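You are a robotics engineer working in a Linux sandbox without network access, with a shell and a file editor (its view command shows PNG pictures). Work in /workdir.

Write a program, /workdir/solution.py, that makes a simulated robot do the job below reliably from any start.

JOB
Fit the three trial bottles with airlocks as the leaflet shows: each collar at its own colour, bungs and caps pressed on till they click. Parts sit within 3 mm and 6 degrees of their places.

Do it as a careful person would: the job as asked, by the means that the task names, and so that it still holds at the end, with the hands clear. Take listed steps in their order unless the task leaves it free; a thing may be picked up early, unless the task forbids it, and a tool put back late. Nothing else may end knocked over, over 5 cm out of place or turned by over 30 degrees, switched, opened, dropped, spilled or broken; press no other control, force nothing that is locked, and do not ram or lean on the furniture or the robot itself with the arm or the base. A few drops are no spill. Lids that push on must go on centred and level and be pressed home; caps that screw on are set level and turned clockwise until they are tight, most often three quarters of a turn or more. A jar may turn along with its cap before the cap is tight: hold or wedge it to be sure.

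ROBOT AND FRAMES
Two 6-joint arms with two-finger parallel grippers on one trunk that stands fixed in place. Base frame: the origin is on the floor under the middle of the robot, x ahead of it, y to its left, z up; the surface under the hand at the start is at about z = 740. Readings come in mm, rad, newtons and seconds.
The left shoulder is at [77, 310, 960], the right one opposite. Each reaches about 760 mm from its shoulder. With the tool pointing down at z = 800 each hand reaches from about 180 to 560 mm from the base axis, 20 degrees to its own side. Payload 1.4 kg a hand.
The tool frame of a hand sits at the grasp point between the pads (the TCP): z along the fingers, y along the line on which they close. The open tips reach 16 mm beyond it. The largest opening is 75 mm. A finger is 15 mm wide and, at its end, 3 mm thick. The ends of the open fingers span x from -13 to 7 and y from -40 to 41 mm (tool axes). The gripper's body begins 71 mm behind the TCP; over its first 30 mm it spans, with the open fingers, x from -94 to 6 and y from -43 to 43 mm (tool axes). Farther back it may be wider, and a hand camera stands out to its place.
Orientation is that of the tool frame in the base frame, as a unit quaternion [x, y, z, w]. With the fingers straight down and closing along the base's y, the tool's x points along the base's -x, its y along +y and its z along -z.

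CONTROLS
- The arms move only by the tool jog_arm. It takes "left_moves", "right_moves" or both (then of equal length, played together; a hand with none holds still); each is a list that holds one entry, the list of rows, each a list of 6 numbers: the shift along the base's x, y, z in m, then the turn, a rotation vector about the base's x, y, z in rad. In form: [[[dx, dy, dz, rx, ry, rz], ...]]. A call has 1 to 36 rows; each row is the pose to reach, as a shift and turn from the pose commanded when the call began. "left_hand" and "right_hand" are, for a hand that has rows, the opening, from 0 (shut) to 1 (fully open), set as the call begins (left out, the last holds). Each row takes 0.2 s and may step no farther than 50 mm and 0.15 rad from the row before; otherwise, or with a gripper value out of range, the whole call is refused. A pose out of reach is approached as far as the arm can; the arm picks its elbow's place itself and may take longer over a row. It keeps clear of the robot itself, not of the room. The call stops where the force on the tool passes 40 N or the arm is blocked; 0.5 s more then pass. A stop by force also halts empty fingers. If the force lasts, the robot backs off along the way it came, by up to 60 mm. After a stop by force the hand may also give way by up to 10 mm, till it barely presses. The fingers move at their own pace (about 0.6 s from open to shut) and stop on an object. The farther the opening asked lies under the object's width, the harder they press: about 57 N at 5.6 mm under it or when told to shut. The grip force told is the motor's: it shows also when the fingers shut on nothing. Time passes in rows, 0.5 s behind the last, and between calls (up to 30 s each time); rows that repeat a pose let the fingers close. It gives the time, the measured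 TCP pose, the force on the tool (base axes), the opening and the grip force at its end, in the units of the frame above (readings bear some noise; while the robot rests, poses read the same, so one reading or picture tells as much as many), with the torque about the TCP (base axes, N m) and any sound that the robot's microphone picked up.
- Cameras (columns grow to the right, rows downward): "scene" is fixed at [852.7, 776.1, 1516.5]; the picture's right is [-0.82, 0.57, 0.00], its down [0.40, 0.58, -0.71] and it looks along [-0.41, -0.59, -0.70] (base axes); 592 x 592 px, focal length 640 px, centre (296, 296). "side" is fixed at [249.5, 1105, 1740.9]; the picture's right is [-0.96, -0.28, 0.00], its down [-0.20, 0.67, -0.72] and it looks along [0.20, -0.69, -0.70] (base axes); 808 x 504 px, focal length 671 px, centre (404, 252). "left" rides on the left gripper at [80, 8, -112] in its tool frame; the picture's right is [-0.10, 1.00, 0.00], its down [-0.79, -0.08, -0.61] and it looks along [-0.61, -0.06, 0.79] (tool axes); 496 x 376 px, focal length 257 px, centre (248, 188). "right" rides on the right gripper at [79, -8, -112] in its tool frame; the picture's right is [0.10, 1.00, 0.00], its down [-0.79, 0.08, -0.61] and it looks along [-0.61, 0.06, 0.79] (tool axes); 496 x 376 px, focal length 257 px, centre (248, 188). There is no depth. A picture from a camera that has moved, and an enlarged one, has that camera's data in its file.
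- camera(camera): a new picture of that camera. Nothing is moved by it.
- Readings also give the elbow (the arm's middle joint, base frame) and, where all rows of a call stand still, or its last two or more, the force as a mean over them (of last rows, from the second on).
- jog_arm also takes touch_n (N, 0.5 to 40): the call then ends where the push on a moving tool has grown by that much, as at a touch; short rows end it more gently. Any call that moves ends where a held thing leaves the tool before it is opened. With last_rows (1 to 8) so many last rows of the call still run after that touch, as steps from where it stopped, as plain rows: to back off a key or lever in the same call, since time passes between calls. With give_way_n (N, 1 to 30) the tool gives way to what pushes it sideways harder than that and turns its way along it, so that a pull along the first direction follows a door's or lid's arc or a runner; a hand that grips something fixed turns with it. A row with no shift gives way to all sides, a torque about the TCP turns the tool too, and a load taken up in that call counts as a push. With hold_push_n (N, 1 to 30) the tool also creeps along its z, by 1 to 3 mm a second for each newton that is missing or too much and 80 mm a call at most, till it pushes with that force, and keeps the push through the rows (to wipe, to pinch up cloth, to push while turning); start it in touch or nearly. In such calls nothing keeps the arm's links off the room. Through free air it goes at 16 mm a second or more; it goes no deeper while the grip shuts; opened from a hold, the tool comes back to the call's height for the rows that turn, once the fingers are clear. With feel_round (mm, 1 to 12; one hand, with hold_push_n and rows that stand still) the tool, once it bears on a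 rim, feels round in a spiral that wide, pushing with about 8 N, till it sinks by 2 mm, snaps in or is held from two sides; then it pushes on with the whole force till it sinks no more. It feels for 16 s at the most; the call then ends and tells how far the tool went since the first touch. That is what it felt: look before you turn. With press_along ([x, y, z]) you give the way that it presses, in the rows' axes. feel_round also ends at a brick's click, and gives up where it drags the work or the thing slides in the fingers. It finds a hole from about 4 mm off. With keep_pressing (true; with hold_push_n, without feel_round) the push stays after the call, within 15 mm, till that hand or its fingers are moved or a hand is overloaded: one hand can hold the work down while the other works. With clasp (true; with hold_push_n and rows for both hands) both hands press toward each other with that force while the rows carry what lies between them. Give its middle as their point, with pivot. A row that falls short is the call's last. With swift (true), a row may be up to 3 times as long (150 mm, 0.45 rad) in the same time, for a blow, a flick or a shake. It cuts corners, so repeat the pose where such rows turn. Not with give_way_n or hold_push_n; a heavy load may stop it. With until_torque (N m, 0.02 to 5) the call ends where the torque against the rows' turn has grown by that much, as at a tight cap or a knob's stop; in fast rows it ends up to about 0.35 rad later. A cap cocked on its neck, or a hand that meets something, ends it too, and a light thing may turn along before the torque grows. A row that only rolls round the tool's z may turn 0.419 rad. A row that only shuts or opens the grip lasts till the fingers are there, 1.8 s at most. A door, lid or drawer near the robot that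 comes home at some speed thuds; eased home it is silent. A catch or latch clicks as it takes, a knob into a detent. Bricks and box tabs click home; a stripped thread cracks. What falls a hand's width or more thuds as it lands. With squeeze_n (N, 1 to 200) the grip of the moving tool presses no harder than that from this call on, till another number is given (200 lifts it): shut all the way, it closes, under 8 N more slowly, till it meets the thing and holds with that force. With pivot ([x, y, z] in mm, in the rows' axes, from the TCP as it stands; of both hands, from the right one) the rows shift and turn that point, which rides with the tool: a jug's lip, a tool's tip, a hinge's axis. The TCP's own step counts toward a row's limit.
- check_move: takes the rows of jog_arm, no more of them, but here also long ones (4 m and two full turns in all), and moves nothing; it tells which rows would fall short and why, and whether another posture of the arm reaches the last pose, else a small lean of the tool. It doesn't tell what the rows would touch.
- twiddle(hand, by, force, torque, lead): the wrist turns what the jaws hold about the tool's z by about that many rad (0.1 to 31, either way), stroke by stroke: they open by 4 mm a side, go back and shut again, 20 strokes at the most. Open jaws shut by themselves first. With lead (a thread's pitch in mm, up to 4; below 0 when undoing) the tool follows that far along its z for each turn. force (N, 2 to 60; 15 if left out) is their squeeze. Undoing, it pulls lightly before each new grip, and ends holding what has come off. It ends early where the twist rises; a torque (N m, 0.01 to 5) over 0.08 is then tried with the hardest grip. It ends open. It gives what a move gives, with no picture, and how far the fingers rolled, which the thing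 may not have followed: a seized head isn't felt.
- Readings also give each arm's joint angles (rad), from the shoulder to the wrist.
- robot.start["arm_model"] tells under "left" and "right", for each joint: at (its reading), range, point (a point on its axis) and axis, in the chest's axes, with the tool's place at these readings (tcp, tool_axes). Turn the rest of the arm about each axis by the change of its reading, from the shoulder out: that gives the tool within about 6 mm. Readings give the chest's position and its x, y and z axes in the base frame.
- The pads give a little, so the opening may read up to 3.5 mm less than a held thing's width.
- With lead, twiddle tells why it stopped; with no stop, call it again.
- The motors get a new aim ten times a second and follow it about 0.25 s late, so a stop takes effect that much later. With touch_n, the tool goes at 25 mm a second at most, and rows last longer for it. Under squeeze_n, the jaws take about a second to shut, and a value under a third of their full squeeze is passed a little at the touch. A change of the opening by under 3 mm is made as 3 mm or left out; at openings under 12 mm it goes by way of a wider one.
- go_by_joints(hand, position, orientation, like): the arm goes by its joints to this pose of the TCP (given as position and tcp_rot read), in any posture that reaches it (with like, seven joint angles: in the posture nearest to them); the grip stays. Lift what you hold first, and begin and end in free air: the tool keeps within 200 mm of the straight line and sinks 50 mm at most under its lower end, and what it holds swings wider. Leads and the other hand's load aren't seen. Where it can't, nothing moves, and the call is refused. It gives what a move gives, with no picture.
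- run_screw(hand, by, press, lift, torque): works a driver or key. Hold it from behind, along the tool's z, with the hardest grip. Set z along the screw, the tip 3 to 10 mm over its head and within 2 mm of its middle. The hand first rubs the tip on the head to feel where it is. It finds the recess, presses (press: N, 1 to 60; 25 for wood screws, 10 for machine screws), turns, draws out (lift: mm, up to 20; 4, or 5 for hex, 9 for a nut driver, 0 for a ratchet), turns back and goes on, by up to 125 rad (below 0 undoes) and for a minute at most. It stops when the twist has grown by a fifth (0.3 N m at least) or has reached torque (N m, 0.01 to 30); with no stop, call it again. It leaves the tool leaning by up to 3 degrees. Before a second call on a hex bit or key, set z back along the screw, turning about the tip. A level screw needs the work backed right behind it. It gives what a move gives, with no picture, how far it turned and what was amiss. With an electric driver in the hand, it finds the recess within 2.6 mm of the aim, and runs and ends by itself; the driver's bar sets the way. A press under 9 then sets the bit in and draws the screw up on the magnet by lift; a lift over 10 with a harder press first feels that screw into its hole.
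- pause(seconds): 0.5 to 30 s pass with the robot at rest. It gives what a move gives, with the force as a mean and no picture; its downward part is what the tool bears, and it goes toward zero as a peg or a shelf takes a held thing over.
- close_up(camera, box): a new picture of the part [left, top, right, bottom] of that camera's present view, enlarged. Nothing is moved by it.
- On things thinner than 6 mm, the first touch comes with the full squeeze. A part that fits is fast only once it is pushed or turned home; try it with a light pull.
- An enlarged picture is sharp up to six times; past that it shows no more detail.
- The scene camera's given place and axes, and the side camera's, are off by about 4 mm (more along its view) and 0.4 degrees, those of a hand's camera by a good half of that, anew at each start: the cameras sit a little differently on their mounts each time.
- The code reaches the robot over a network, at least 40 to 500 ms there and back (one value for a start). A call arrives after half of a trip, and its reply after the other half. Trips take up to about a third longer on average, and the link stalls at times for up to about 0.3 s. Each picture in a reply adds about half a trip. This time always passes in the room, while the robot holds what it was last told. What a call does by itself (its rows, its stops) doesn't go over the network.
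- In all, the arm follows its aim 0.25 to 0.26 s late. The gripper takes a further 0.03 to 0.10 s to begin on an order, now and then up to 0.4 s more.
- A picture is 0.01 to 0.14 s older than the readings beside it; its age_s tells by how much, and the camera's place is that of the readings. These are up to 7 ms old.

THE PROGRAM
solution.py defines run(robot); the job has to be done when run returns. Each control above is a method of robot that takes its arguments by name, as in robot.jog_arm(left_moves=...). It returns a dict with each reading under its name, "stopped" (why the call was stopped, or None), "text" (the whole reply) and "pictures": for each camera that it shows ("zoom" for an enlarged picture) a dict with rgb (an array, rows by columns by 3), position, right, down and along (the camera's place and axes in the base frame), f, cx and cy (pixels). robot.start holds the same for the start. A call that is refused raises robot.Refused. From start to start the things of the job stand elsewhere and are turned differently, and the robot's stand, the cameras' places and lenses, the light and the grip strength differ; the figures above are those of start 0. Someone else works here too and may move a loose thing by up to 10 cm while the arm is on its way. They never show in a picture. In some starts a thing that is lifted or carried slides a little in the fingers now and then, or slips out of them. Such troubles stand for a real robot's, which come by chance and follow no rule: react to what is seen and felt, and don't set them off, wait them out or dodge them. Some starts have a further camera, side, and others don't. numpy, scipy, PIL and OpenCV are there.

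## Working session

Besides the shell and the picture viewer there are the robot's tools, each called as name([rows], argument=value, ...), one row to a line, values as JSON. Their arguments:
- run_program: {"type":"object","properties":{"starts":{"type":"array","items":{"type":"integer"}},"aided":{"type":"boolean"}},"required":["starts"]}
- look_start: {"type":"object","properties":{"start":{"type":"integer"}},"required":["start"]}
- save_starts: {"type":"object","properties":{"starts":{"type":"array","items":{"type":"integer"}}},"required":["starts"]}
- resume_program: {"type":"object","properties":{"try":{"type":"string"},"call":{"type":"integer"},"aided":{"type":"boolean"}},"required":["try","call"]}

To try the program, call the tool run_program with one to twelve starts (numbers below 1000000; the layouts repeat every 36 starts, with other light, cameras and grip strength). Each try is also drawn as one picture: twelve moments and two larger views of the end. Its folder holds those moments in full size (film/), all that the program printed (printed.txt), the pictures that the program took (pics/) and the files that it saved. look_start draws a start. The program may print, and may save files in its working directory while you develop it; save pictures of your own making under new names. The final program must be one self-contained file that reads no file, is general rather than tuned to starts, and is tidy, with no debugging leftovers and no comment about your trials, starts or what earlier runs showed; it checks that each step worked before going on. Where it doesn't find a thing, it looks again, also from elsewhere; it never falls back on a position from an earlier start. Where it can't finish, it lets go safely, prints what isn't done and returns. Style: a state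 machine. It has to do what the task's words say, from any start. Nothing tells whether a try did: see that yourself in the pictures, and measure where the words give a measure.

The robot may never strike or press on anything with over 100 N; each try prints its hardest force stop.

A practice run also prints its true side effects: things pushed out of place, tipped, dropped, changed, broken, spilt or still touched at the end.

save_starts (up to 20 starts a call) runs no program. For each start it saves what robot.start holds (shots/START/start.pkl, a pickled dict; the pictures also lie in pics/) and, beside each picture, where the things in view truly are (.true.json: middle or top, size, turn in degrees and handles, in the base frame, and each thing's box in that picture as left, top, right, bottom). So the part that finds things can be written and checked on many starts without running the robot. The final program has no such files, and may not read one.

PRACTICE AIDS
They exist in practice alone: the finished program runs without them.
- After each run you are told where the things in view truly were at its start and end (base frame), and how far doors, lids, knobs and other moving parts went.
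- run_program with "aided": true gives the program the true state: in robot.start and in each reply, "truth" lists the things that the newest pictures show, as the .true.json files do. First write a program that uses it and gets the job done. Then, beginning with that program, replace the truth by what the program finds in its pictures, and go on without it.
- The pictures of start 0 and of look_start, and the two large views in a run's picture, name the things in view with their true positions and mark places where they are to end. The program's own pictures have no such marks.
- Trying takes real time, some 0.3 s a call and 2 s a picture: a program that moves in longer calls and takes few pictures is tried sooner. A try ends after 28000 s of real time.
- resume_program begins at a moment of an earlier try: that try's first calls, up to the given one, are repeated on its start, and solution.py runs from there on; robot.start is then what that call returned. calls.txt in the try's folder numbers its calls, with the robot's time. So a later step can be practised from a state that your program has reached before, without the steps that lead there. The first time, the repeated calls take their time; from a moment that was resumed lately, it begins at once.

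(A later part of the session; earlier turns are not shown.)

```bash
cd /workdir; cat src/00_head* src/10_geometry* src/20_shapes*
```

```text
"""Fit three trial bottles with airlocks, in the order that the leaflet shows.

Lengths are in mm and angles in rad. A pose is a 4x4 matrix. The world frame is the robot's
base frame, pinned to the bottle stand: both arms are calibrated against the stand.
"""
import itertools
from dataclasses import dataclass
from functools import cache, cached_property

import cv2
import numpy as np
from scipy.linalg import block_diag
from scipy.optimize import least_squares
from scipy.sparse.csgraph import dijkstra
from scipy.spatial import ConvexHull
from scipy.spatial.distance import cdist
from scipy.spatial.transform import Rotation

DEG = np.pi / 180
EX, EY, UP = np.eye(3)
# ---------------------------------------------------------------------------------------------
# Geometry
# ---------------------------------------------------------------------------------------------

def norm(v):
    return np.linalg.norm(v, axis=-1)


def unit(v):
    return v / (norm(v)[..., None] + 1e-12)


def angle_between(a, b):
    return np.arccos(np.clip(np.dot(a, b), -1, 1))


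def shift(p):
    """The pose(s) that only translate by p."""
    p = np.asarray(p, float)
    pose = np.tile(np.eye(4), p.shape[:-1] + (1, 1))
    pose[..., :3, 3] = p
    return pose


def turn(axis, angle=1.0):
    """The pose(s) that only turn, by the rotation vector axis * angle."""
    vector = np.asarray(angle, float)[..., None] * axis
    pose = shift(np.zeros_like(vector))
    matrices = Rotation.from_rotvec(vector.reshape(-1, 3)).as_matrix()
    pose[..., :3, :3] = matrices.reshape(vector.shape + (3,))
    return pose


def inverse(pose):
    return np.linalg.inv(pose)


def apply(pose, points):
    """Points carried by a pose; n points and m poses give m x n points."""
    points = np.asarray(points, float)
    moved = np.atleast_2d(points) @ np.swapaxes(pose[..., :3, :3], -1, -2) + pose[..., None, :3, 3]
    return moved[..., 0, :] if points.ndim == 1 else moved


def nudge(pose, twist):
    """A pose shifted by twist[:3] and turned about its own origin by twist[3:] (world axes)."""
    moved = turn(np.asarray(twist[3:], float)) @ pose
    moved[:3, 3] = pose[:3, 3] + twist[:3]
    return moved


def twist_between(start, end):
    rotation = Rotation.from_matrix(end[:3, :3] @ start[:3, :3].T).as_rotvec()
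    return np.r_[end[:3, 3] - start[:3, 3], rotation]


def leaning(place, heading=0.0, tilt=0.0):
    """The pose at a place whose z axis leans by tilt towards a compass heading."""
    return shift(place) @ turn(UP, heading) @ turn(EY, tilt)


def grid(xs, ys, zs):
    return np.array(list(itertools.product(xs, ys, zs)), float)


def line_points(start, end, step):
    count = max(2, int(norm(end - start) / step))
    share = (np.arange(count)[:, None] + 0.5) / count
    return start + share * (end - start), np.tile(unit(end - start), (count, 1))


def circle_points(centre, radius, step):
    count = max(12, int(2 * np.pi * radius / step))
    angle = (np.arange(count) + 0.3) * 2 * np.pi / count
    cos, sin = np.cos(angle), np.sin(angle)
    return centre + radius * np.c_[cos, sin, 0 * cos], np.c_[-sin, cos, 0 * cos]


def rectangle_points(centre, half_x, half_y, step):
    corners = centre + np.array([(-1, -1, 0), (1, -1, 0), (1, 1, 0), (-1, 1, 0)]) * [half_x, half_y, 0]
    return joined(line_points(corners[i - 1], corners[i], step) for i in range(4))


def joined(pieces):
    """One (points, tangents) pair from a list of them."""
    pieces = list(pieces) + [(np.zeros((0, 3)), np.zeros((0, 3)))]
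    return np.vstack([p[0] for p in pieces]), np.vstack([p[1] for p in pieces])


class Lathe:
    """A solid of revolution. Its (radius, height) profile runs outwards along the bottom first."""

    def __init__(self, profile, translucent=False, crease=25 * DEG):
        self.start = np.array(profile, float)
        self.height = self.start[:, 1].max()
        self.start[:, 1] -= self.height / 2
        self.end = np.roll(self.start, -1, axis=0)
        self.normal = unit((self.end - self.start)[:, ::-1] * [1, -1])
        self.level = (self.normal * self.start).sum(1)
        self.radius = self.start[:, 0].max()
        self.bound = norm(self.start).max()
        self.step = max(self.bound / 25, 1.0)
        self.corners = np.vstack([circle_points(height * UP, self.radius, 4)[0]
                                  for height in (-self.height / 2, self.height / 2)])
        self.translucent, self.crease = translucent, crease

    def edges(self, eye, step):
        """Points and tangents of the creases and contours that show from a point of view."""
        pieces = []
        reach, bearing = np.hypot(eye[0], eye[1]), np.arctan2(eye[1], eye[0])
        for i, (radius, height) in enumerate(self.start):
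            if radius > 0:
                points, tangents = circle_points(height * UP, radius, step)
                seen_from = np.c_[points[:, :2] @ eye[:2] / radius, np.full(len(points), eye[2])]
                before, after = (seen_from @ self.normal[k] > self.level[k] for k in (i - 1, i))
                sharp = angle_between(self.normal[i - 1], self.normal[i]) > self.crease
                shows = (before != after) | (sharp & (before | self.translucent))
                pieces.append((points[shows], tangents[shows]))
            outward, upward = self.normal[i]
            grazing = (self.level[i] - upward * eye[2]) / (outward * reach + 1e-9)
            if abs(grazing) < 1 and radius > 0 and norm(self.end[i] - self.start[i]) > step / 2:
                for side in (-1, 1):
                    spin = turn(UP, bearing + side * np.arccos(grazing))[:3, [0, 2]]
                    pieces.append(line_points(spin @ self.start[i], spin @ self.end[i], step))
        points, tangents = joined(pieces)
        shows = ~self.hides(points, eye)
        return points[shows], tangents[shows]

    def hides(self, points, eye):
        """Whether the solid stands between each point and the eye."""
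        hidden = np.zeros(len(points), bool)
        if self.translucent:
            return hidden
        ray = unit(eye - points)
        outward, upward = self.normal.T
        base, slope = self.level - upward * points[:, 2:], -upward * ray[:, 2:]
        flat, flat_ray = points[:, None, :2], ray[:, None, :2]
        a = outward ** 2 * (flat_ray ** 2).sum(2) - slope ** 2 + 1e-12
        b = outward ** 2 * (flat * flat_ray).sum(2) - base * slope
        c = outward ** 2 * (flat ** 2).sum(2) - base ** 2
        root = np.sqrt(np.maximum(b * b - a * c, 0))
        for far in ((-b + root) / a, (-b - root) / a):
            hit = points[:, None] + far[..., None] * ray[:, None]
            hit = np.dstack([norm(hit[..., :2]), hit[..., 2]])
            detour = norm(hit - self.start) + norm(hit - self.end) - norm(self.end - self.start)
            hidden |= ((detour < 1e-3) & (far > 0.7) & (far < norm(eye - points)[:, None])).any(1)
        return hidden

    @cached_property
    def distance_map(self):
        """Signed distance to the profile on a grid of 0.25 mm, with 20 mm of border."""
        outline = (self.start + [0, self.height / 2 + 20]) * 4 - 0.5
        size = (int(self.height + 40) * 4, int(self.radius + 20) * 4)
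        inside = cv2.fillPoly(np.zeros(size, np.uint8), [np.int32(outline * 16)], 1, shift=4)
        return (cv2.distanceTransform(1 - inside, cv2.DIST_L2, 0)
                - cv2.distanceTransform(inside, cv2.DIST_L2, 0)) / 4

    def distance(self, points):
        rows, columns = self.distance_map.shape
        column, row = norm(points[..., :2]) * 4, (points[..., 2] + self.height / 2 + 20) * 4
        near_column, near_row = np.clip(column, 0, columns - 1), np.clip(row, 0, rows - 1)
        return (self.distance_map[near_row.astype(int), near_column.astype(int)]
                + np.hypot(column - near_column, row - near_row) / 4)

    @cached_property
    def fill(self):
        """A few points spread over the surface."""
        points = self.surface(self.bound / 8)
        return points[np.linspace(0, len(points) - 1, 40).astype(int)]

    def surface(self, step):
        """Points spread over the surface."""
        rings = [point for start, end in zip(self.start, self.end)
                 for point in np.linspace(start, end, int(norm(end - start) / step) + 1, False)]
        return np.vstack([circle_points(height * UP, radius, step)[0] for radius, height in rings])


class Squashed:
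    """A soft solid, flattened along a direction to a share of its width."""

    def __init__(self, shape, direction, share):
        self.shape, self.matrix = shape, np.eye(3) - (1 - share) * np.outer(direction, direction)
        self.bound, self.step, self.corners = shape.bound, shape.step, shape.corners

    def edges(self, eye, step):
        points, tangents = self.shape.edges(eye @ inverse(self.matrix), step)
        return points @ self.matrix, unit(tangents @ self.matrix)

    def hides(self, points, eye):
        return self.shape.hides(points @ inverse(self.matrix), eye @ inverse(self.matrix))


class Block:
    """A convex solid, with markings (a function of the step that gives their edges) on top."""

    def __init__(self, corners, markings=None):
        self.corners = np.array(corners, float)
        hull = ConvexHull(self.corners)
        self.planes = np.unique(hull.equations.round(5), axis=0)
        self.bound = norm(self.corners).max()
        self.step = self.bound / 35
        self.markings = markings
        self.creases = []
        for i, face in enumerate(hull.simplices):
            for k, j in enumerate(hull.neighbors[i]):
                if i < j and hull.equations[i, :3] @ hull.equations[j, :3] < 0.99:
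                    self.creases.append((self.corners[np.delete(face, k)], hull.equations[[i, j]]))

    def edges(self, eye, step):
        pieces = [line_points(*ends, step) for ends, faces in self.creases
                  if (faces[:, :3] @ eye + faces[:, 3] > 0).any()]
        return joined(pieces + (self.markings(step) if self.markings else []))

    def hides(self, points, eye):
        start = points @ self.planes[:, :3].T + self.planes[:, 3] + 0.05
        end = self.planes[:, :3] @ eye + self.planes[:, 3] + 0.05
        crossing = start / (start - end + 1e-12)
        enters = np.where(start > end, crossing, 0).max(1)
        leaves = np.where(start <= end, crossing, 1).min(1)
        return np.maximum(enters, 0) < np.minimum(leaves, 1)

    def distance(self, points):
        return (points @ self.planes[:, :3].T + self.planes[:, 3]).max(-1)


class Wire:
    """Edges alone, given as chains of points."""

    def __init__(self, chains):
        self.chains = [np.array(chain, float) for chain in chains]
        self.bound = norm(np.vstack(self.chains)).max()
        self.step = self.bound / 50

    def edges(self, eye, step):
        return joined(line_points(a, b, step) for chain in self.chains for a, b in zip(chain, chain[1:]))


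class Balls:
    """A solid made of balls, each given as (x, y, z, radius)."""

    def __init__(self, balls):
        self.centres, self.radii = balls[:, :3], balls[:, 3]
        self.bound = (norm(self.centres) + self.radii).max()
        self.corners = np.vstack([self.centres - balls[:, 3:], self.centres + balls[:, 3:]])

    def hides(self, points, eye):
        ray, towards = unit(points - eye), self.centres - eye
        along = ray @ towards.T
        return ((norm(towards) ** 2 - along ** 2 < self.radii ** 2) & (along > self.radii)
                & (along < norm(points - eye)[:, None])).any(1)

    def distance(self, points):
        return (cdist(points, self.centres) - self.radii).min(-1)


def box(xs, ys, zs, markings=None):
    return Block(grid(xs, ys, zs), markings)


@dataclass(eq=False)
class Thing:
    """A solid at a pose."""
    kind: str
    shape: object
    pose: np.ndarray
    score: float = 0.0

    @property
    def place(self):
        return self.pose[:3, 3]

    @property
    def axis(self):
        return self.pose[:3, 2]

    @property
    def corners(self):
        return apply(self.pose, self.shape.corners)

    def at(self, pose):
        return Thing(self.kind, self.shape, pose, self.score)

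    def edges(self, eye, step):
        points, tangents = self.shape.edges(apply(inverse(self.pose), eye), step)
        return apply(self.pose, points), tangents @ self.pose[:3, :3].T

    def hides(self, points, eye):
        local = inverse(self.pose)
        return self.shape.hides(apply(local, points), apply(local, eye))

    def distance(self, points):
        return self.shape.distance((points - self.place) @ self.pose[:3, :3])


def clearance(centres, radii, obstacles, enough=30.0):
    """For each set of balls, its least distance from the obstacles, counted up to `enough`."""
    flat, reach = centres.reshape(-1, 3), np.broadcast_to(radii, centres.shape[:-1]).ravel()
    gaps = np.full(len(flat), enough)
    lows, highs = (flat - reach[:, None] - enough).T, (flat + reach[:, None] + enough).T
    for thing in obstacles:
        corners, near = thing.corners, np.arange(len(flat))
        for k in (2, 1, 0):
            near = near[(lows[k, near] < corners[:, k].max()) & (highs[k, near] > corners[:, k].min())]
        if len(near):
            gaps[near] = np.minimum(gaps[near], thing.distance(flat[near]) - reach[near])
    return gaps.reshape(centres.shape[:-1]).min(-1, initial=enough)
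# ---------------------------------------------------------------------------------------------
# The shapes of the parts, the furniture and the robot
# ---------------------------------------------------------------------------------------------

TABLE_TOP = 740.0
WELLS = {"red": np.array([-84.0, 4, 15]), "yellow": np.array([0.0, 4, 15]),
         "green": np.array([84.0, 4, 15])}
LABELS = {colour: well - [0, 37.8, 0] for colour, well in WELLS.items()}


def stand_markings(step):
    return ([circle_points(well, 26.95, step) for well in WELLS.values()]
            + [rectangle_points(label, 28.15, 7.65, step) for label in LABELS.values()])


STAND = box((-128, 128), (-44, 44), (-15, 15), stand_markings)

BOTTLE = Lathe([(0, 0), (24, 0), (25.9, 2.3), (25.9, 71), (24.8, 76), (21.1, 79.1), (14.1, 80.2),
                (14.05, 94.4), (14.8, 95.1), (14.9, 98.9), (14.1, 100), (11.65, 100),
                (11.1, 98.9), (11, 80), (0, 80)])
COLLAR = Lathe([(15.6, 0), (21, 0), (21, 10.1), (20.2, 11), (16.75, 11), (15.55, 9.75)])
BUNG = Lathe([(4.75, 0), (9.1, 0), (10.65, 2.5), (10.7, 14), (16.2, 14), (17, 14.8), (17, 24),
              (16, 25), (6.3, 25), (4.8, 23.4)])
BODY = Lathe([(0, 0), (3.4, 0), (4.4, 1.5), (4.5, 20.6), (15.9, 20.8), (15.9, 63), (13.9, 63),
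              (13.9, 23.5), (6, 23.5), (5.95, 51.3), (0, 51.3)], translucent=True)
BELL = Lathe([(7.5, 0), (10.35, 0), (10.4, 24.3), (9.5, 25.5), (0, 25.5), (0, 23.5), (7.5, 23.5)])
CAP = Lathe([(16.5, 0), (19, 0), (18.95, 9.85), (18, 11), (0, 11), (0, 9), (16.5, 9)])


@dataclass
class Part:
    """A kind of part: how it looks and lies, where it is gripped, and how it is fitted."""
    shape: Lathe
    colour: str
    area: float          # of its colour in a picture, in square mm
    tilts: tuple         # at which it may be found, in degrees
    sure: float          # the edge match from which on it counts as seen
    bands: tuple         # to grip: (radius, from height, to height, heights of the grip, depths)
    base: str            # the part that it is fitted to
    rise: float          # of its middle over that part's
    depth: float         # from first entering to its seat
    rests: tuple = (0,)  # tilts at which it can be put down
    drop: float = 0.0    # the way that it falls into its seat
    clicks: bool = False
    fine: bool = False   # whether fitting it takes the other hand's camera too
    squeeze: float = 10  # in N, for carrying it


FLAT = ((4, 7), (7, 10, 12, 13.5, 15))
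PARTS = {
    "bottle": Part(BOTTLE, "amber", 2500, (0, 72, 92), 0.4,
                   ((25.9, 3, 71, (20, 38, 50, 62), (0,)), (14.9, 94, 100, (95,), (4, 9))),
                   "stand", 30, 20, rests=(0, 90), squeeze=30),
    **{f"{colour} collar": Part(COLLAR, colour, 600, (0, 25), 0.45, ((21, 0, 10.5, *FLAT),), "bottle", 35.5, 20)
       for colour in WELLS},
    "bung": Part(BUNG, "white", 300, (0, 62, 90, 180), 0.42, ((17, 14.5, 24.5, (19.5,), (3, 7, 10, 13)),),
                 "bottle", 50, 12.5, rests=(0, 62, 90), clicks=True),
    "body": Part(BODY, "clear", 1100, (0, 65, 90, 180), 0.28, ((15.9, 21, 63, (26, 40, 53), (3, 10)), (4.5, 2, 20, (7,), (9, 13))),
                 "bung", 22.3, 21.7, rests=(90,), fine=True),
    "bell": Part(BELL, "white", 300, (0, 90, 180), 0.42, ((10.4, 0, 24.5, (8, 14, 20, 22.5), (7, 11, 13.5)),),
                 "body", 9.0, 35.2, rests=(0, 90), drop=22, fine=True),
    "cap": Part(CAP, "blue", 1000, (0, 25, 180), 0.45, ((19, 0, 10.5, *FLAT),),
                "body", 28, 9, rests=(0, 90), clicks=True, fine=True)}
LEAFLET_STEPS = [[(f"{colour} collar" if name == "collar" else name, colour) for colour in WELLS]
                 for name in ("bottle", "collar", "bung", "body", "bell", "cap")]

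LEFT_BOARD, RIGHT_BOARD = box((-125, 125), (-120, 120), (-5, 5)), box((-125, 125), (-110, 110), (-5, 5))
RACK = box((-25, 25), (-100, 100), (-15, 15))
RACK_ON_BOARD = shift([75, 0, 20])

LEAFLET_FACE = shift(2 * UP) @ turn(EY, -60 * DEG)


def leaflet_markings(step):
    lines = ([[(x, -203, 0), (x, 203, 0)] for x in (96, 184, 271)]
             + [[(8, y, 0), (271, y, 0)] for y in (-68, 68)])
    panel = rectangle_points(np.array([46, -137, 0]), 21, 62, step)
    return [line_points(*apply(LEAFLET_FACE, line), step) for line in lines] + [
        (apply(LEAFLET_FACE, panel[0]), panel[1] @ LEAFLET_FACE[:3, :3].T)]


LEAFLET = Block([corner for y in (-210, 210) for corner in (
    *apply(LEAFLET_FACE, [(0, y, 0), (297, y, 0)]), (0, y, 0), (150, y, 0))], leaflet_markings)

# The other kit's things, with their middles as seen from the foot of its orange ring.
OTHER_KIT = [(Lathe([(0, 0), (21, 0), (21, 14), (28, 26), (28, 50), (0, 50)]), (-86, 0, 25)),
             (Lathe([(18, 0), (29, 0), (29, 14), (18, 14)]), (0, 0, 7)),
             (Lathe([(0, 0), (42, 0), (42, 70), (28, 88), (28, 100), (0, 100)], True), (100, -10, 50)),
             (Lathe([(0, 0), (21, 0), (21, 32), (0, 32)]), (190, 5, 16)),
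             (Lathe([(0, 0), (30, 0), (30, 6), (9, 6), (9, 20), (0, 20)]), (279, -5, 10)),
             (box((-210, 210), (-200, 200), (0, 1)), (80, 245, 0)), (LEAFLET, (325, 255, 0))]

# A finger's outline in the tool's frame, as (x, z, thickness): its tip, then its root.
FINGER = ([(-7, 16, 2.7), (6.5, 16, 2.7), (-22, -2, 6), (-30, -12, 7.5), (6.5, -12, 7.5)],
          [(-30, -12, 7.5), (6.5, -12, 7.5), (-62, -38, 19), (-95, -55, 26), (6.5, -55, 26)])
FINGER_BLOCKS = {side: [Block([(x, side * y, z) for x, z, thick in piece for y in (0, thick)])
                        for piece in FINGER] for side in (-1, 1)}
OPEN_FINGERS = Wire([[(x, side * y, z) for x, y, z in chain] for side in (-1, 1) for chain in (
    [(6.4, 40.1, 12.05), (6.4, 44.35, -11.95), (6.4, 59.4, -47.95)],
    [(-9.3, 37.5, 10.05), (-20.5, 37.5, -3.95), (-31.6, 37.5, -21.95)],
    [(6.4, 38.2, 13.65), (6.4, 39.3, 13.65)])])
FINGER_BALLS = np.array([(x, radius, z, radius) for z, radius, xs in (
    (14.5, 1.5, (-6, -0.5, 4.7)), (10, 2, (-10, -3, 4.5)), (4, 2.6, (-14, -5, 4)),
    (-4, 3.4, (-20, -8.5, 3)), (-14, 4.8, (-28, -13, 1.5)), (-26, 7.2, (-38, -19, -0.5)),
    (-40, 10.5, (-52, -28, -4)), (-54, 13, (-84, -58, -32, -6))) for x in xs])
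HAND_BALLS = np.array([(x, y, -73, 18) for x in (-82, -57, -32, -7) for y in (-29, 0, 29)]
                      + [(-44, 0, z, 33) for z in (-105, -135, -165)]
                      + [(x, 0, -122, 12) for x in (5, 28, 51)], float)
CAMERA_BALL = np.array([86, 8, -122, 21.0])
WRIST_BALLS = np.array([(-45, 0, 0, 36), (-78, 0, 0, 36), (-40, 0, -45, 36), (0, 0, -74, 46)], float)
FOREARM_BALLS = np.array([(-60 * min(z / 60, 1), 0, z, 45) for z in (0, 50, 100, 150, 200)], float)
UPPER_ARM_BALLS = np.array([(0, 0, z, 50) for z in (0, 66, 132, 198)], float)
OPEN = 75.0


def region(kind, xs, ys, zs):
    """An upright box given by its bounds in the base frame."""
    middle = np.mean([xs, ys, zs], axis=1)
    return Thing(kind, box(*(np.array([xs, ys, zs]) - middle[:, None])), shift(middle))


TRUNK = [region("trunk", (-80, 176), (-430, 430), (818, 870)),
         region("trunk", (-85, -5), (-40, 40), (870, 1700)),
         region("trunk", (-10, 135), (230, 370), (870, 940)),
         region("trunk", (-10, 135), (-370, -230), (870, 940))]
TABLE = region("table", (100, 1100), (-700, 1400), (700, TABLE_TOP))
UNSURVEYED = [region("unknown", (150, 1100), (-700, 1400), (700, 865)),
              region("unknown", (620, 1100), (-200, 1400), (700, 1150))]
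```

```bash
cd /workdir; cat src/30_vision*
```

```text
# ---------------------------------------------------------------------------------------------
# Pictures, and fitting solids to their edges
# ---------------------------------------------------------------------------------------------

def camera_pose(picture):
    axes = np.array([picture["right"], picture["down"], picture["along"]], float).T
    return shift(picture["position"]) @ turn(Rotation.from_matrix(axes).as_rotvec())


def sample(image, pixels):
    """Values of an image at pixel positions of any shape; zero outside it."""
    flat = (pixels.reshape(-1, 2) - 0.5).astype(np.float32)
    grid = np.pad(flat, ((0, 256 - len(flat) % 256), (0, 0))).reshape(-1, 256, 2)
    values = cv2.remap(image, grid, None, cv2.INTER_LINEAR)
    return values.reshape((-1,) + image.shape[2:])[:len(flat)].reshape(
        pixels.shape[:-1] + image.shape[2:])


class View:
    """A picture, its camera's pose, how well that is known, and the robot's parts before it."""

    def __init__(self, picture, pose):
        self.rgb, self.focal = picture["rgb"], picture["f"]
        self.centre = np.array([picture["cx"], picture["cy"]], float)
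        self.size = np.array(self.rgb.shape[1::-1])
        self.picture, self.pose = picture, pose
        self.doubt, self.screens, self.marks = 1.0, [], None

    @property
    def eye(self):
        return self.pose[:3, 3]

    def project(self, points):
        local = (points - self.eye) @ self.pose[:3, :3]
        return self.centre + self.focal * local[..., :2] / np.maximum(local[..., 2:], 1e-3)

    def ray(self, pixels):
        local = (np.asarray(pixels, float) - self.centre) / self.focal
        return unit(local @ self.pose[:3, :2].T + self.pose[:3, 2])

    def on_level(self, pixels, height):
        ray = self.ray(pixels)
        return self.eye + ray * (height - self.eye[2]) / np.minimum(ray[..., 2:], -1e-3)

    def scale(self, point):
        """Pixels per mm at a point."""
        return self.focal / max((point - self.eye) @ self.pose[:3, 2], 1.0)

    def shows(self, points, others=(), border=3):
        pixels = self.project(points)
        shown = ((pixels > border) & (pixels < self.size - border)).all(-1)
        shown &= (points - self.eye) @ self.pose[:3, 2] > 0
        for thing in itertools.chain(self.screens, others):
            towards = thing.place - self.eye
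            if (norm(np.cross(unit(points - self.eye), towards)) < thing.shape.bound).any():
                shown &= ~thing.hides(points, self.eye)
        return shown

    def outline(self, thing, step, others=()):
        """A thing's visible edges: their points, pixels and normals in the picture."""
        points, tangents = thing.edges(self.eye, step)
        shown = self.shows(points, others)
        points, pixels = points[shown], self.project(points[shown])
        along = unit(self.project(points + 0.1 * tangents[shown]) - pixels)
        return points, pixels, along[:, ::-1] * [-1, 1]

    @cached_property
    def smooth(self):
        return cv2.GaussianBlur(self.rgb.astype(np.float32), (0, 0), 0.9)

    @cached_property
    def tensor(self):
        """Colour gradient as (cos, sin) of its doubled angle times its square, and the square."""
        dx, dy = (cv2.Sobel(self.smooth, cv2.CV_32F, k, 1 - k, scale=1 / 8) for k in (1, 0))
        return np.dstack([(dx * dx - dy * dy).sum(2), 2 * (dx * dy).sum(2),
                          (dx * dx + dy * dy).sum(2)])

    @cached_property
    def faint(self):
        """The squared gradient at which an edge begins to stand out from the grain."""
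        return max(8 * float(np.percentile(self.tensor[::3, ::3, 2], 35)), 3.0)

    @cached_property
    def directions(self):
        """Edge direction as a doubled angle, of length 1 on clear edges and 0 on blank ground."""
        return self.tensor[..., :2] / (self.tensor[..., 2:] + self.faint)

    @cached_property
    def hsv(self):
        """Hue in degrees, saturation from 0 to 1, and value, each as an image."""
        return cv2.split(cv2.cvtColor(self.smooth, cv2.COLOR_RGB2HSV))

    def around(self, place, radius, scale, marks=None):
        """The part of the view round a place, shrunk to at most `scale` pixels per mm."""
        middle, half = self.project(place), 1.15 * radius * self.scale(place)
        low = np.clip(middle - half, 0, self.size - 16).astype(int)
        high = np.clip(middle + half, low + 16, self.size).astype(int)
        factor = min(scale / self.scale(place), 1.0)

        def cut(image):
            return cv2.resize(image[low[1]:high[1], low[0]:high[0]], None, fx=factor, fy=factor,
                              interpolation=cv2.INTER_AREA)

        cx, cy = (self.centre - low) * factor
        part = View({"rgb": cut(self.rgb), "f": self.focal * factor, "cx": cx, "cy": cy}, self.pose)
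        part.doubt, part.screens, part.faint = self.doubt, self.screens, self.faint
        part.marks = None if marks is None else cut(marks.astype(np.float32))
        return part

    def agreement(self, thing, slides, others=()):
        """How well a thing's outline, and its fill with any marks, agree when slid by pixels."""
        _, pixels, normals = self.outline(thing, 3 * thing.shape.step, others)
        found = sample(self.directions, pixels + slides[:, None]).reshape(len(slides), -1)
        scores = found @ doubled(normals).ravel().astype(np.float32) / (len(pixels) + 8)
        if self.marks is not None:
            fill = self.project(apply(thing.pose, thing.shape.fill))
            scores += 0.4 * sample(self.marks, fill + slides[:, None]).mean(1)
        return scores

    def slide(self, thing, radius, others=()):
        """The thing slid across the line of sight to where it agrees best, and scored."""
        scale = self.scale(thing.place)
        slides = square(int(radius * scale))
        scores = self.agreement(thing, slides, others)
        moved = shift(self.pose[:3, :2] @ slides[scores.argmax()] / scale) @ thing.pose
        return Thing(thing.kind, thing.shape, moved, float(scores.max()))

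    def find_edges(self, pixels, normals, reach):
        """How far along each normal the likeliest edge lies, and how clear it is (0 to 1)."""
        steps = np.linspace(-reach - 1, reach + 1, 4 * int(min(reach, 10)) + 9)
        tensor = sample(self.tensor, pixels[:, None] + steps[:, None] * normals[:, None])
        across = (tensor[..., :2] * doubled(normals)[:, None]).sum(2)
        strength = np.maximum(across + tensor[..., 2], 0) ** 0.5
        clear = np.clip(across / (tensor[..., 2] + self.faint), 0, 1)
        left, middle, right = strength[:, :-2], strength[:, 1:-1], strength[:, 2:]
        merit = ((middle > left) & (middle >= right)) * clear[:, 1:-1] * middle ** 0.3
        merit = merit * np.exp(-(steps[1:-1] / reach) ** 2)
        best = (np.arange(len(pixels)), merit.argmax(1))
        bend = np.minimum(left[best] - 2 * middle[best] + right[best], -1e-6)
        fine = np.clip((left[best] - right[best]) / (2 * bend), -1, 1) * (steps[1] - steps[0])
        return steps[1:-1][best[1]] + fine, clear[:, 1:-1][best] * (merit[best] > 0)


def square(half):
    steps = np.arange(-half, half + 1)
    return np.stack(np.meshgrid(steps, steps), -1).reshape(-1, 2)


def doubled(normals):
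    return np.stack([normals[..., 0] ** 2 - normals[..., 1] ** 2,
                     2 * normals[..., 0] * normals[..., 1]], -1)


@dataclass
class Fit:
    """A fitted thing, the share of its visible edges that were found, and their length."""
    thing: Thing
    match: float
    seen: float
    covariance: np.ndarray


def edge_equations(thing, view, slack, reach, others):
    """One equation for each edge point, in the thing's twist and the picture's slide and swell."""
    points, pixels, normals = view.outline(thing, thing.shape.step, others)
    scale, outward = view.scale(thing.place), pixels - view.project(thing.place)
    sliding = np.c_[normals * scale, (outward * normals).sum(1)]
    pixels = pixels + slack[:2] * scale + slack[2] * outward
    window, noise = max(reach * scale, 1.5), max(0.5, 0.15 * scale)
    gaps, clear = view.find_edges(pixels, normals, window)
    depth, sight = (points - view.eye) @ view.pose[:3, 2], ((pixels - view.centre) * normals).sum(1)
    push = np.c_[normals * view.focal, -sight] @ view.pose[:3, :3].T / depth[:, None]
    slopes = np.c_[push, np.cross(points - thing.place, push), sliding]
    return slopes / noise, gaps / noise, clear, np.full(len(points), max(0.4 * window / noise, 1.2))


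def leeway(shifts, turns, frame=np.eye(4)):
    """A prior on a twist: how far a thing may shift and turn, along and about a frame's axes."""
    axes = frame[:3, :3]
    return block_diag(*(axes / np.square(spread) @ axes.T for spread in (shifts, turns)))


def first_slack(things, view, others):
    """The slide (mm) within a view's doubt that best lays the things on their edges; no swell."""
    if view.doubt < 1.5:
        return np.zeros(3)
    bound = max(norm(thing.place - things[0].place) + thing.shape.bound for thing in things)
    coarse = view.around(things[0].place, bound + 2 * view.doubt, np.clip(40 / things[0].shape.bound, 0.6, 1.6))
    scale = coarse.scale(things[0].place)
    slides = square(int(2 * view.doubt * scale))
    scores = np.mean([coarse.agreement(thing, slides, others) for thing in things], axis=0)
    return np.r_[slides[np.argmax(scores - 0.02 * (norm(slides) / scale / view.doubt) ** 2)] / scale, 0]


def fit_together(things, leeways, views, reaches, others=()):
    """Move things till their edges lie on those in the pictures; returns a Fit for each.

    reaches: how far to look for edges (mm), round by round. Each picture may slide by its doubt
    and swell a little, for all things alike, so that their relative places come out better than
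    the cameras' poses are known.
    """
    anchors, count = things, 6 * len(things)
    prior = block_diag(*leeways, *(np.diag(np.array([view.doubt, view.doubt, 0.004]) ** -2) for view in views))
    slack = np.array([first_slack(things, view, others) for view in views]).reshape(-1, 3)
    for reach in reaches:
        equations = []
        for (i, thing), (k, view) in itertools.product(enumerate(things), enumerate(views)):
            screens = list(others) + things[:i] + things[i + 1:]
            slopes, *rest = edge_equations(thing, view, slack[k], reach, screens)
            rows = np.zeros((len(slopes), len(prior)))
            rows[:, np.r_[6 * i:6 * i + 6, count + 3 * k:count + 3 * k + 3]] = slopes
            equations.append((rows, *rest, np.full(len(rows), i)))
        rows, gaps, weights, widths, owners = map(np.concatenate, zip(*equations))
        state = np.concatenate([twist_between(anchor.pose, thing.pose)
                                for anchor, thing in zip(anchors, things)] + [slack.ravel()])
        change = np.zeros(len(prior))
        for _ in range(4):
            trust = weights / (1 + ((gaps - rows @ change) / widths) ** 2) ** 2
            hessian = rows.T @ (rows * trust[:, None]) / 4 + prior
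            change = np.linalg.solve(hessian, rows.T @ (trust * gaps) / 4 - prior @ state)
        things = [thing.at(nudge(thing.pose, change[6 * i:6 * i + 6])) for i, thing in enumerate(things)]
        slack = slack + change[count:].reshape(-1, 3)
    found, covariance = np.sqrt(weights) * (abs(gaps - rows @ change) < 1.5), np.linalg.inv(hessian)
    return [Fit(thing, found[owners == i].sum() / max((owners == i).sum(), 1),
                (owners == i).sum() * thing.shape.step, covariance[6 * i:6 * i + 6, 6 * i:6 * i + 6])
            for i, thing in enumerate(things)]


def fit(thing, prior, views, reaches, others=()):
    return fit_together([thing], [prior], views, reaches, others)[0]


def best_fit(guesses, views, radius, prior, reaches, others=(), count=4):
    """Slide each guess over the first view, fit the likeliest to all, and return the best."""
    coarse = views[0].around(guesses[0].place, guesses[0].shape.bound + 1.5 * radius, 0.7)
    slid = sorted((coarse.slide(guess, radius, others) for guess in guesses), key=lambda thing: -thing.score)
    return max((fit(thing, prior, views, reaches, others) for thing in slid[:count]),
               key=lambda seen: seen.match)


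def best_shift(thing, shifts, views, others=()):
    """The thing shifted by the one of these vectors that most views bear out, and scored."""
    scores = np.zeros(len(shifts))
    for view in views:
        slack = square(int(round(view.doubt * view.scale(thing.place) * 0.7)))
        slides = view.project(thing.place + shifts)[:, None] - view.project(thing.place) + slack
        scores += view.agreement(thing, slides.reshape(-1, 2), others).reshape(len(shifts), -1).max(1)
    return Thing(thing.kind, thing.shape, shift(shifts[scores.argmax()]) @ thing.pose, scores.max())
```

```bash
cd /workdir; cat src/40_robot*
```

```text
# ---------------------------------------------------------------------------------------------
# The robot: kinematics, cameras and arms
# ---------------------------------------------------------------------------------------------

SHOULDER_REACH, UPPER_ARM, FOREARM, WRIST = 20.0, 264.0, np.array([-60.0, 0, 245]), 74.0
TOOL = np.array([44, 0, 166.3])
JOINT_LIMITS = np.array([[-2.0, -1.45, 0.45, -1.5, -1.4, -2.02], [2.0, 2.0, 2.95, 1.5, 1.4, 2.02]])
COMPLIANCE = np.array([0.2, 0.2, 0.24, 3.0, 4.8, 4.8]) * DEG  # per N m


class Hitch(Exception):
    """A step did not work."""


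class Slip(Hitch):
    """A part left the fingers."""

    def __init__(self, part):
        super().__init__(f"the {part.kind} slipped out of the grip")
        self.part = part


def link_poses(joints):
    """Poses of the upper arm, forearm, wrist and tool in the shoulder's frame."""
    swing, lift, elbow, pitch, yaw, roll = np.moveaxis(joints, -1, 0)
    upper = turn(UP, swing) @ shift(SHOULDER_REACH * EX) @ turn(EY, lift)
    fore = upper @ shift(UPPER_ARM * UP) @ turn(EY, elbow)
    wrist = fore @ shift(FOREARM) @ turn(EY, pitch) @ shift(WRIST * UP)
    return upper, fore, wrist, wrist @ turn(EX, yaw) @ turn(UP, roll) @ shift(TOOL)


def stretch(elbow):
    """How far the wrist is from the shoulder."""
    return norm(apply(turn(EY, elbow), FOREARM) + UPPER_ARM * UP)


def joints_for(tool):
    """The elbow-up joint angles for tool poses in the shoulder's frame; straight if too far."""
    wrist = apply(tool, -TOOL)
    swing = np.arctan2(wrist[..., 1], wrist[..., 0])
    axes = turn(UP, -swing) @ tool
    pitch = np.arctan2(axes[..., 0, 2], axes[..., 2, 2]) % (2 * np.pi)
    out = norm(wrist[..., :2]) - SHOULDER_REACH - WRIST * np.sin(pitch)
    rise, fore = wrist[..., 2] - WRIST * np.cos(pitch), norm(FOREARM)
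    bend = np.arccos(np.clip((out ** 2 + rise ** 2 - UPPER_ARM ** 2 - fore ** 2)
                             / (2 * UPPER_ARM * fore), -1, 1))
    lift = np.arctan2(out, rise) - np.arctan2(fore * np.sin(bend), UPPER_ARM + fore * np.cos(bend))
    elbow = bend - np.arctan2(FOREARM[0], FOREARM[2])
    return np.stack([swing, lift, elbow, pitch - lift - elbow,
                     np.arcsin(np.clip(-axes[..., 1, 2], -1, 1)),
                     np.arctan2(axes[..., 1, 0], axes[..., 1, 1])], -1)


class Camera:
    """A fixed camera. The errors of its told pose are learnt from sightings of the stand."""

    spread = np.r_[[5.0] * 3, [0.4 * DEG] * 3]

    def __init__(self, robot, name):
        self.robot, self.name = robot, name
        self.first = robot.start["pictures"][name]
        self.errors, self.sightings = np.zeros(len(self.spread)), []

    def told(self):
        return camera_pose(self.first)

    def corrected(self, told, errors):
        return nudge(told, errors)

    def learn(self, view, seen, stand):
        """Take in that the stand was fitted as `seen` in a view of this camera."""
        floor = np.diag(np.r_[[0.4] * 3, [0.15 * DEG] * 3] ** 2)
        weight = np.linalg.cholesky(np.linalg.inv(seen.covariance + floor)).T
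        self.sightings.append((camera_pose(view.picture), inverse(view.pose) @ seen.thing.pose,
                               stand.pose, weight))

        def misfit(scaled):
            return np.concatenate([scaled] + [
                weight @ twist_between(truth, self.corrected(told, scaled * self.spread) @ relative)
                for told, relative, truth, weight in self.sightings])

        solution = least_squares(misfit, self.errors / self.spread, loss="soft_l1", f_scale=2.5)
        self.errors = solution.x * self.spread

    def present(self):
        """A view with the camera's present pose, to aim with."""
        return View(self.first, self.corrected(self.told(), self.errors))

    def take(self, window=None):
        """A new picture: all of it, or the window [left, top, right, bottom] enlarged."""
        if window is None:
            picture = self.robot.camera(camera=self.name)["pictures"][self.name]
        else:
            window = [int(round(edge)) for edge in window]
            picture = self.robot.close_up(camera=self.name, box=window)["pictures"]["zoom"]
        return View(picture, self.corrected(camera_pose(picture), self.errors))

    def window(self, points, border):
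        """The window that shows these points with a border in mm, or None if they are outside."""
        view = self.present()
        pixels, middle = view.project(points), points.mean(0)
        if not view.shows(middle[None])[0]:
            return None
        low, high = pixels.min(0), pixels.max(0)
        half = ((high - low) / 2 + border * view.scale(middle)) / view.size
        half = np.clip(half.max(), 1 / 12, 1 / 2) * view.size
        centre = np.clip((low + high) / 2, half, view.size - half)
        return np.r_[centre - half, centre + half]


class Arm(Camera):
    """An arm with its hand camera. Joint angles are as read; poses are true ones.

    Its errors are those of the joint readings, of the shoulder's place and lean, of the tool's
    place and of the camera's lean. Friction makes each joint trail its aim; the moves allow for it.
    """

    spread = np.r_[np.array([1, 1, 1, 4, 1.5, 3]) * DEG, [18.0] * 3, [0.6 * DEG] * 2,
                   [1.5] * 3, [0.25 * DEG] * 3]

    def __init__(self, robot, name):
        super().__init__(robot, name)
        self.side = 1 if name == "left" else -1
        self.shoulder = np.array(robot.start["chest position"]) + [60, 300 * self.side, 0]
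        self.read(robot.start)
        self.told_mount = self.mount = inverse(self.read_pose(self.joints)) @ camera_pose(self.first)
        self.aim, self.adrift, self.trim = self.joints, True, np.zeros(3)
        self.held, self.held_width, self.snaps = None, 0.0, 0
        self.play = np.array([0.08, 0.22, 0.15, 0.45, 0.5, 0.5]) * DEG

    def read(self, reply):
        rotation = Rotation.from_quat(reply[f"{self.name}_tcp_rot"]).as_rotvec()
        self.joints = joints_for(shift(reply[f"{self.name}_position"] - self.shoulder) @ turn(rotation))
        self.width = reply[f"{self.name}_gripper_width"]
        self.reply = reply

    def read_pose(self, joints):
        return shift(self.shoulder) @ link_poses(joints)[-1]

    def base(self, errors):
        return shift(self.shoulder + errors[6:9] + self.trim) @ turn(np.r_[errors[9:11], 0])

    def told(self):
        return self.read_pose(self.joints) @ self.told_mount

    def corrected(self, told, errors):
        joints = joints_for(shift(-self.shoulder) @ told @ inverse(self.told_mount))
        tool = self.base(errors) @ link_poses(joints + errors[:6])[-1]
        return tool @ nudge(np.eye(4), errors[11:]) @ self.mount

    def check_mount(self):
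        """Learn where the camera truly sits from the edges of the open fingers."""
        view = View(self.take().picture, self.told_mount)
        view.doubt = 0.01
        guesses = [Thing("fingers", OPEN_FINGERS, shift(deeper * view.pose[:3, 2])) for deeper in range(-8, 9, 2)]
        seen = best_fit(guesses, [view], 6, leeway(3, 1e-4), (2, 1.5, 1, 1))
        if seen.match > 0.55:
            self.mount = inverse(seen.thing.pose) @ self.told_mount
        return seen.match > 0.55

    def pose(self, joints=None):
        joints = self.joints if joints is None else joints
        return self.base(self.errors) @ link_poses(joints + self.errors[:6])[-1] @ shift(self.errors[11:14])

    def solve(self, poses):
        """The joint angles for tool poses, and the room left to their limits.

        The room is in rad, or in tenths of a metre by which the arm could still stretch.
        """
        true = joints_for(inverse(self.base(self.errors)) @ poses @ shift(-self.errors[11:14]))
        joints = true - self.errors[:6]
        low, high = np.minimum(joints, true), np.maximum(joints, true)
        room = np.minimum(low - JOINT_LIMITS[0], JOINT_LIMITS[1] - high).min(-1)
        return joints, np.minimum(room, (stretch(JOINT_LIMITS[0, 2]) - stretch(low[..., 2])) / 100)

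    def balls(self, joints, opening):
        """The centres and radii of balls that fill the arm, finger tips first."""
        hand = np.vstack([FINGER_BALLS, FINGER_BALLS * [1, -1, 1, 1], HAND_BALLS,
                          CAMERA_BALL * [1, self.side, 1, 1]])
        groups = (hand, WRIST_BALLS, FOREARM_BALLS, UPPER_ARM_BALLS)
        upper, fore, wrist, tool = (self.base(self.errors) @ link for link in link_poses(joints + self.errors[:6]))
        links = (tool @ shift(self.errors[11:14]), wrist, fore, upper)
        centres = np.concatenate([apply(link, group[:, :3]) for link, group in zip(links, groups)], -2)
        outward, count = (tool[..., :3, 1] * np.asarray(opening)[..., None] / 2)[..., None, :], len(FINGER_BALLS)
        centres[..., :count, :] += outward
        centres[..., count:2 * count, :] -= outward
        return centres, np.vstack(groups)[:, 3]

    def bulk(self, joints=None):
        """The arm as an obstacle: as it stands now, or at these joint angles."""
        balls = self.balls(self.joints if joints is None else joints, self.width)
        return Thing("arm", Balls(np.column_stack(balls)), np.eye(4))

    def fingers(self):
        return [Thing("finger", block, self.pose() @ shift(side * self.width / 2 * EY))
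                for side, blocks in FINGER_BLOCKS.items() for block in blocks]

    def load(self):
        """The held part, where it is now."""
        return self.held.at(self.pose() @ self.held.pose)

    def jog(self, path, **options):
        """Play one row for each set of joint angles; returns whether all were played."""
        for first in range(0, len(path), 36):
            start, piece = self.read_pose(self.aim), np.array(path[first:first + 36])
            rows = [(twist_between(start, pose) * [1e-3, 1e-3, 1e-3, 1, 1, 1]).tolist()
                    for pose in self.read_pose(piece)]
            self.read(self.robot.jog_arm(**{f"{self.name}_moves": [rows]}, **options))
            self.snaps += "snap" in self.reply["text"]
            stopped = self.reply["stopped"] or "out of reach" in self.reply["text"]
            self.aim, self.adrift = (self.joints, True) if stopped else (piece[-1], self.adrift)
            if self.held is not None and self.width < 0.7 * self.held_width:
                part, self.held = self.load(), None
                raise Slip(part)
            if stopped:
                return False
        return True

    def timed(self, corners, pace):
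        """Rows through these joint angles, at most `pace` mm apart and eased at every corner."""
        rows = []
        for start, end in zip(corners, corners[1:]):
            poses = self.read_pose(np.linspace(start, end, 13))
            steps = np.array([twist_between(a, b) for a, b in zip(poses, poses[1:])])
            length = 12 * max(norm(steps[:, :3]).max(), 330 * norm(steps[:, 3:]).max())
            count = int(np.ceil(length / pace)) + (length > pace)
            strides = np.minimum(np.minimum(np.arange(count), np.arange(count)[::-1]) + 0.5, 1)
            rows += list(start + (np.cumsum(strides) / strides.sum())[:, None] * (end - start))
        return rows

    def go(self, corners, pace=42.0, touching=False):
        """Move through joint angles, aiming past the last by the friction's lag.

        A move that ends in free air shows where the motors' aim truly lies, and what the lag is.
        """
        corners = [self.joints] + list(corners)
        heading = np.tanh((corners[-1] - corners[-2]) / (0.12 * DEG))
        aim = corners[-1] + self.play * heading
        if not self.jog(self.timed([self.aim] + corners[1:-1] + [aim], pace) + [aim]):
            return False
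        missed = corners[-1] - self.joints
        if touching:
            return True
        if self.adrift:
            self.aim, self.adrift = self.aim - missed, False
        elif pace < 12:
            missed = np.clip(missed, -DEG, DEG) * heading ** 2
            self.aim = self.aim - 0.4 * missed
            self.play = np.clip(self.play + 0.1 * missed * heading, 0.03 * DEG, DEG)
        return True

    def glide(self, pose, pace=14.0, touching=False):
        """Move the tool straight to a pose, as far as the joints allow; False if it was stopped."""
        start = self.pose()
        twist = twist_between(start, pose)
        shares = np.linspace(0, 1, 21)
        room = self.solve(np.array([nudge(start, share * twist) for share in shares]))[1]
        share = shares[np.cumprod(room >= min(room[0], 0) - 0.005) > 0][-1]
        shares = np.linspace(0, share, int(share * norm(twist[:3]) / 25) + 2)[1:]
        return self.go(self.solve(np.array([nudge(start, part * twist) for part in shares]))[0], pace, touching)

    def short_of(self, pose):
        """The way from where the tool is to a pose."""
        return pose[:3, 3] - self.pose()[:3, 3]

    def settle(self, pose, tolerance):
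        """Glide to a pose in free air, and again while the tool stays off it."""
        for _ in range(3):
            if not self.glide(pose, 8):
                return False
            if norm(self.short_of(pose)) < tolerance:
                break
        return True

    def leaning_aim(self, tip, force):
        """The aim at which a point of the tool, held where it is, pushes with a force."""
        levers = (apply(self.pose(self.joints + 1e-4 * np.eye(6)), tip) - apply(self.pose(), tip)) / 1e-4
        return self.aim + COMPLIANCE * (levers @ force) * 1e-3

    def grip(self, opening, squeeze=200):
        """Set the fingers, with the aim eased so that the arm stays where it is."""
        if opening > 0:
            self.held = None
        eased = self.aim + np.clip(self.joints - self.aim, -self.play, self.play)
        self.jog([eased], squeeze_n=squeeze, **{f"{self.name}_hand": min(float(opening) / OPEN, 1.0)})
```

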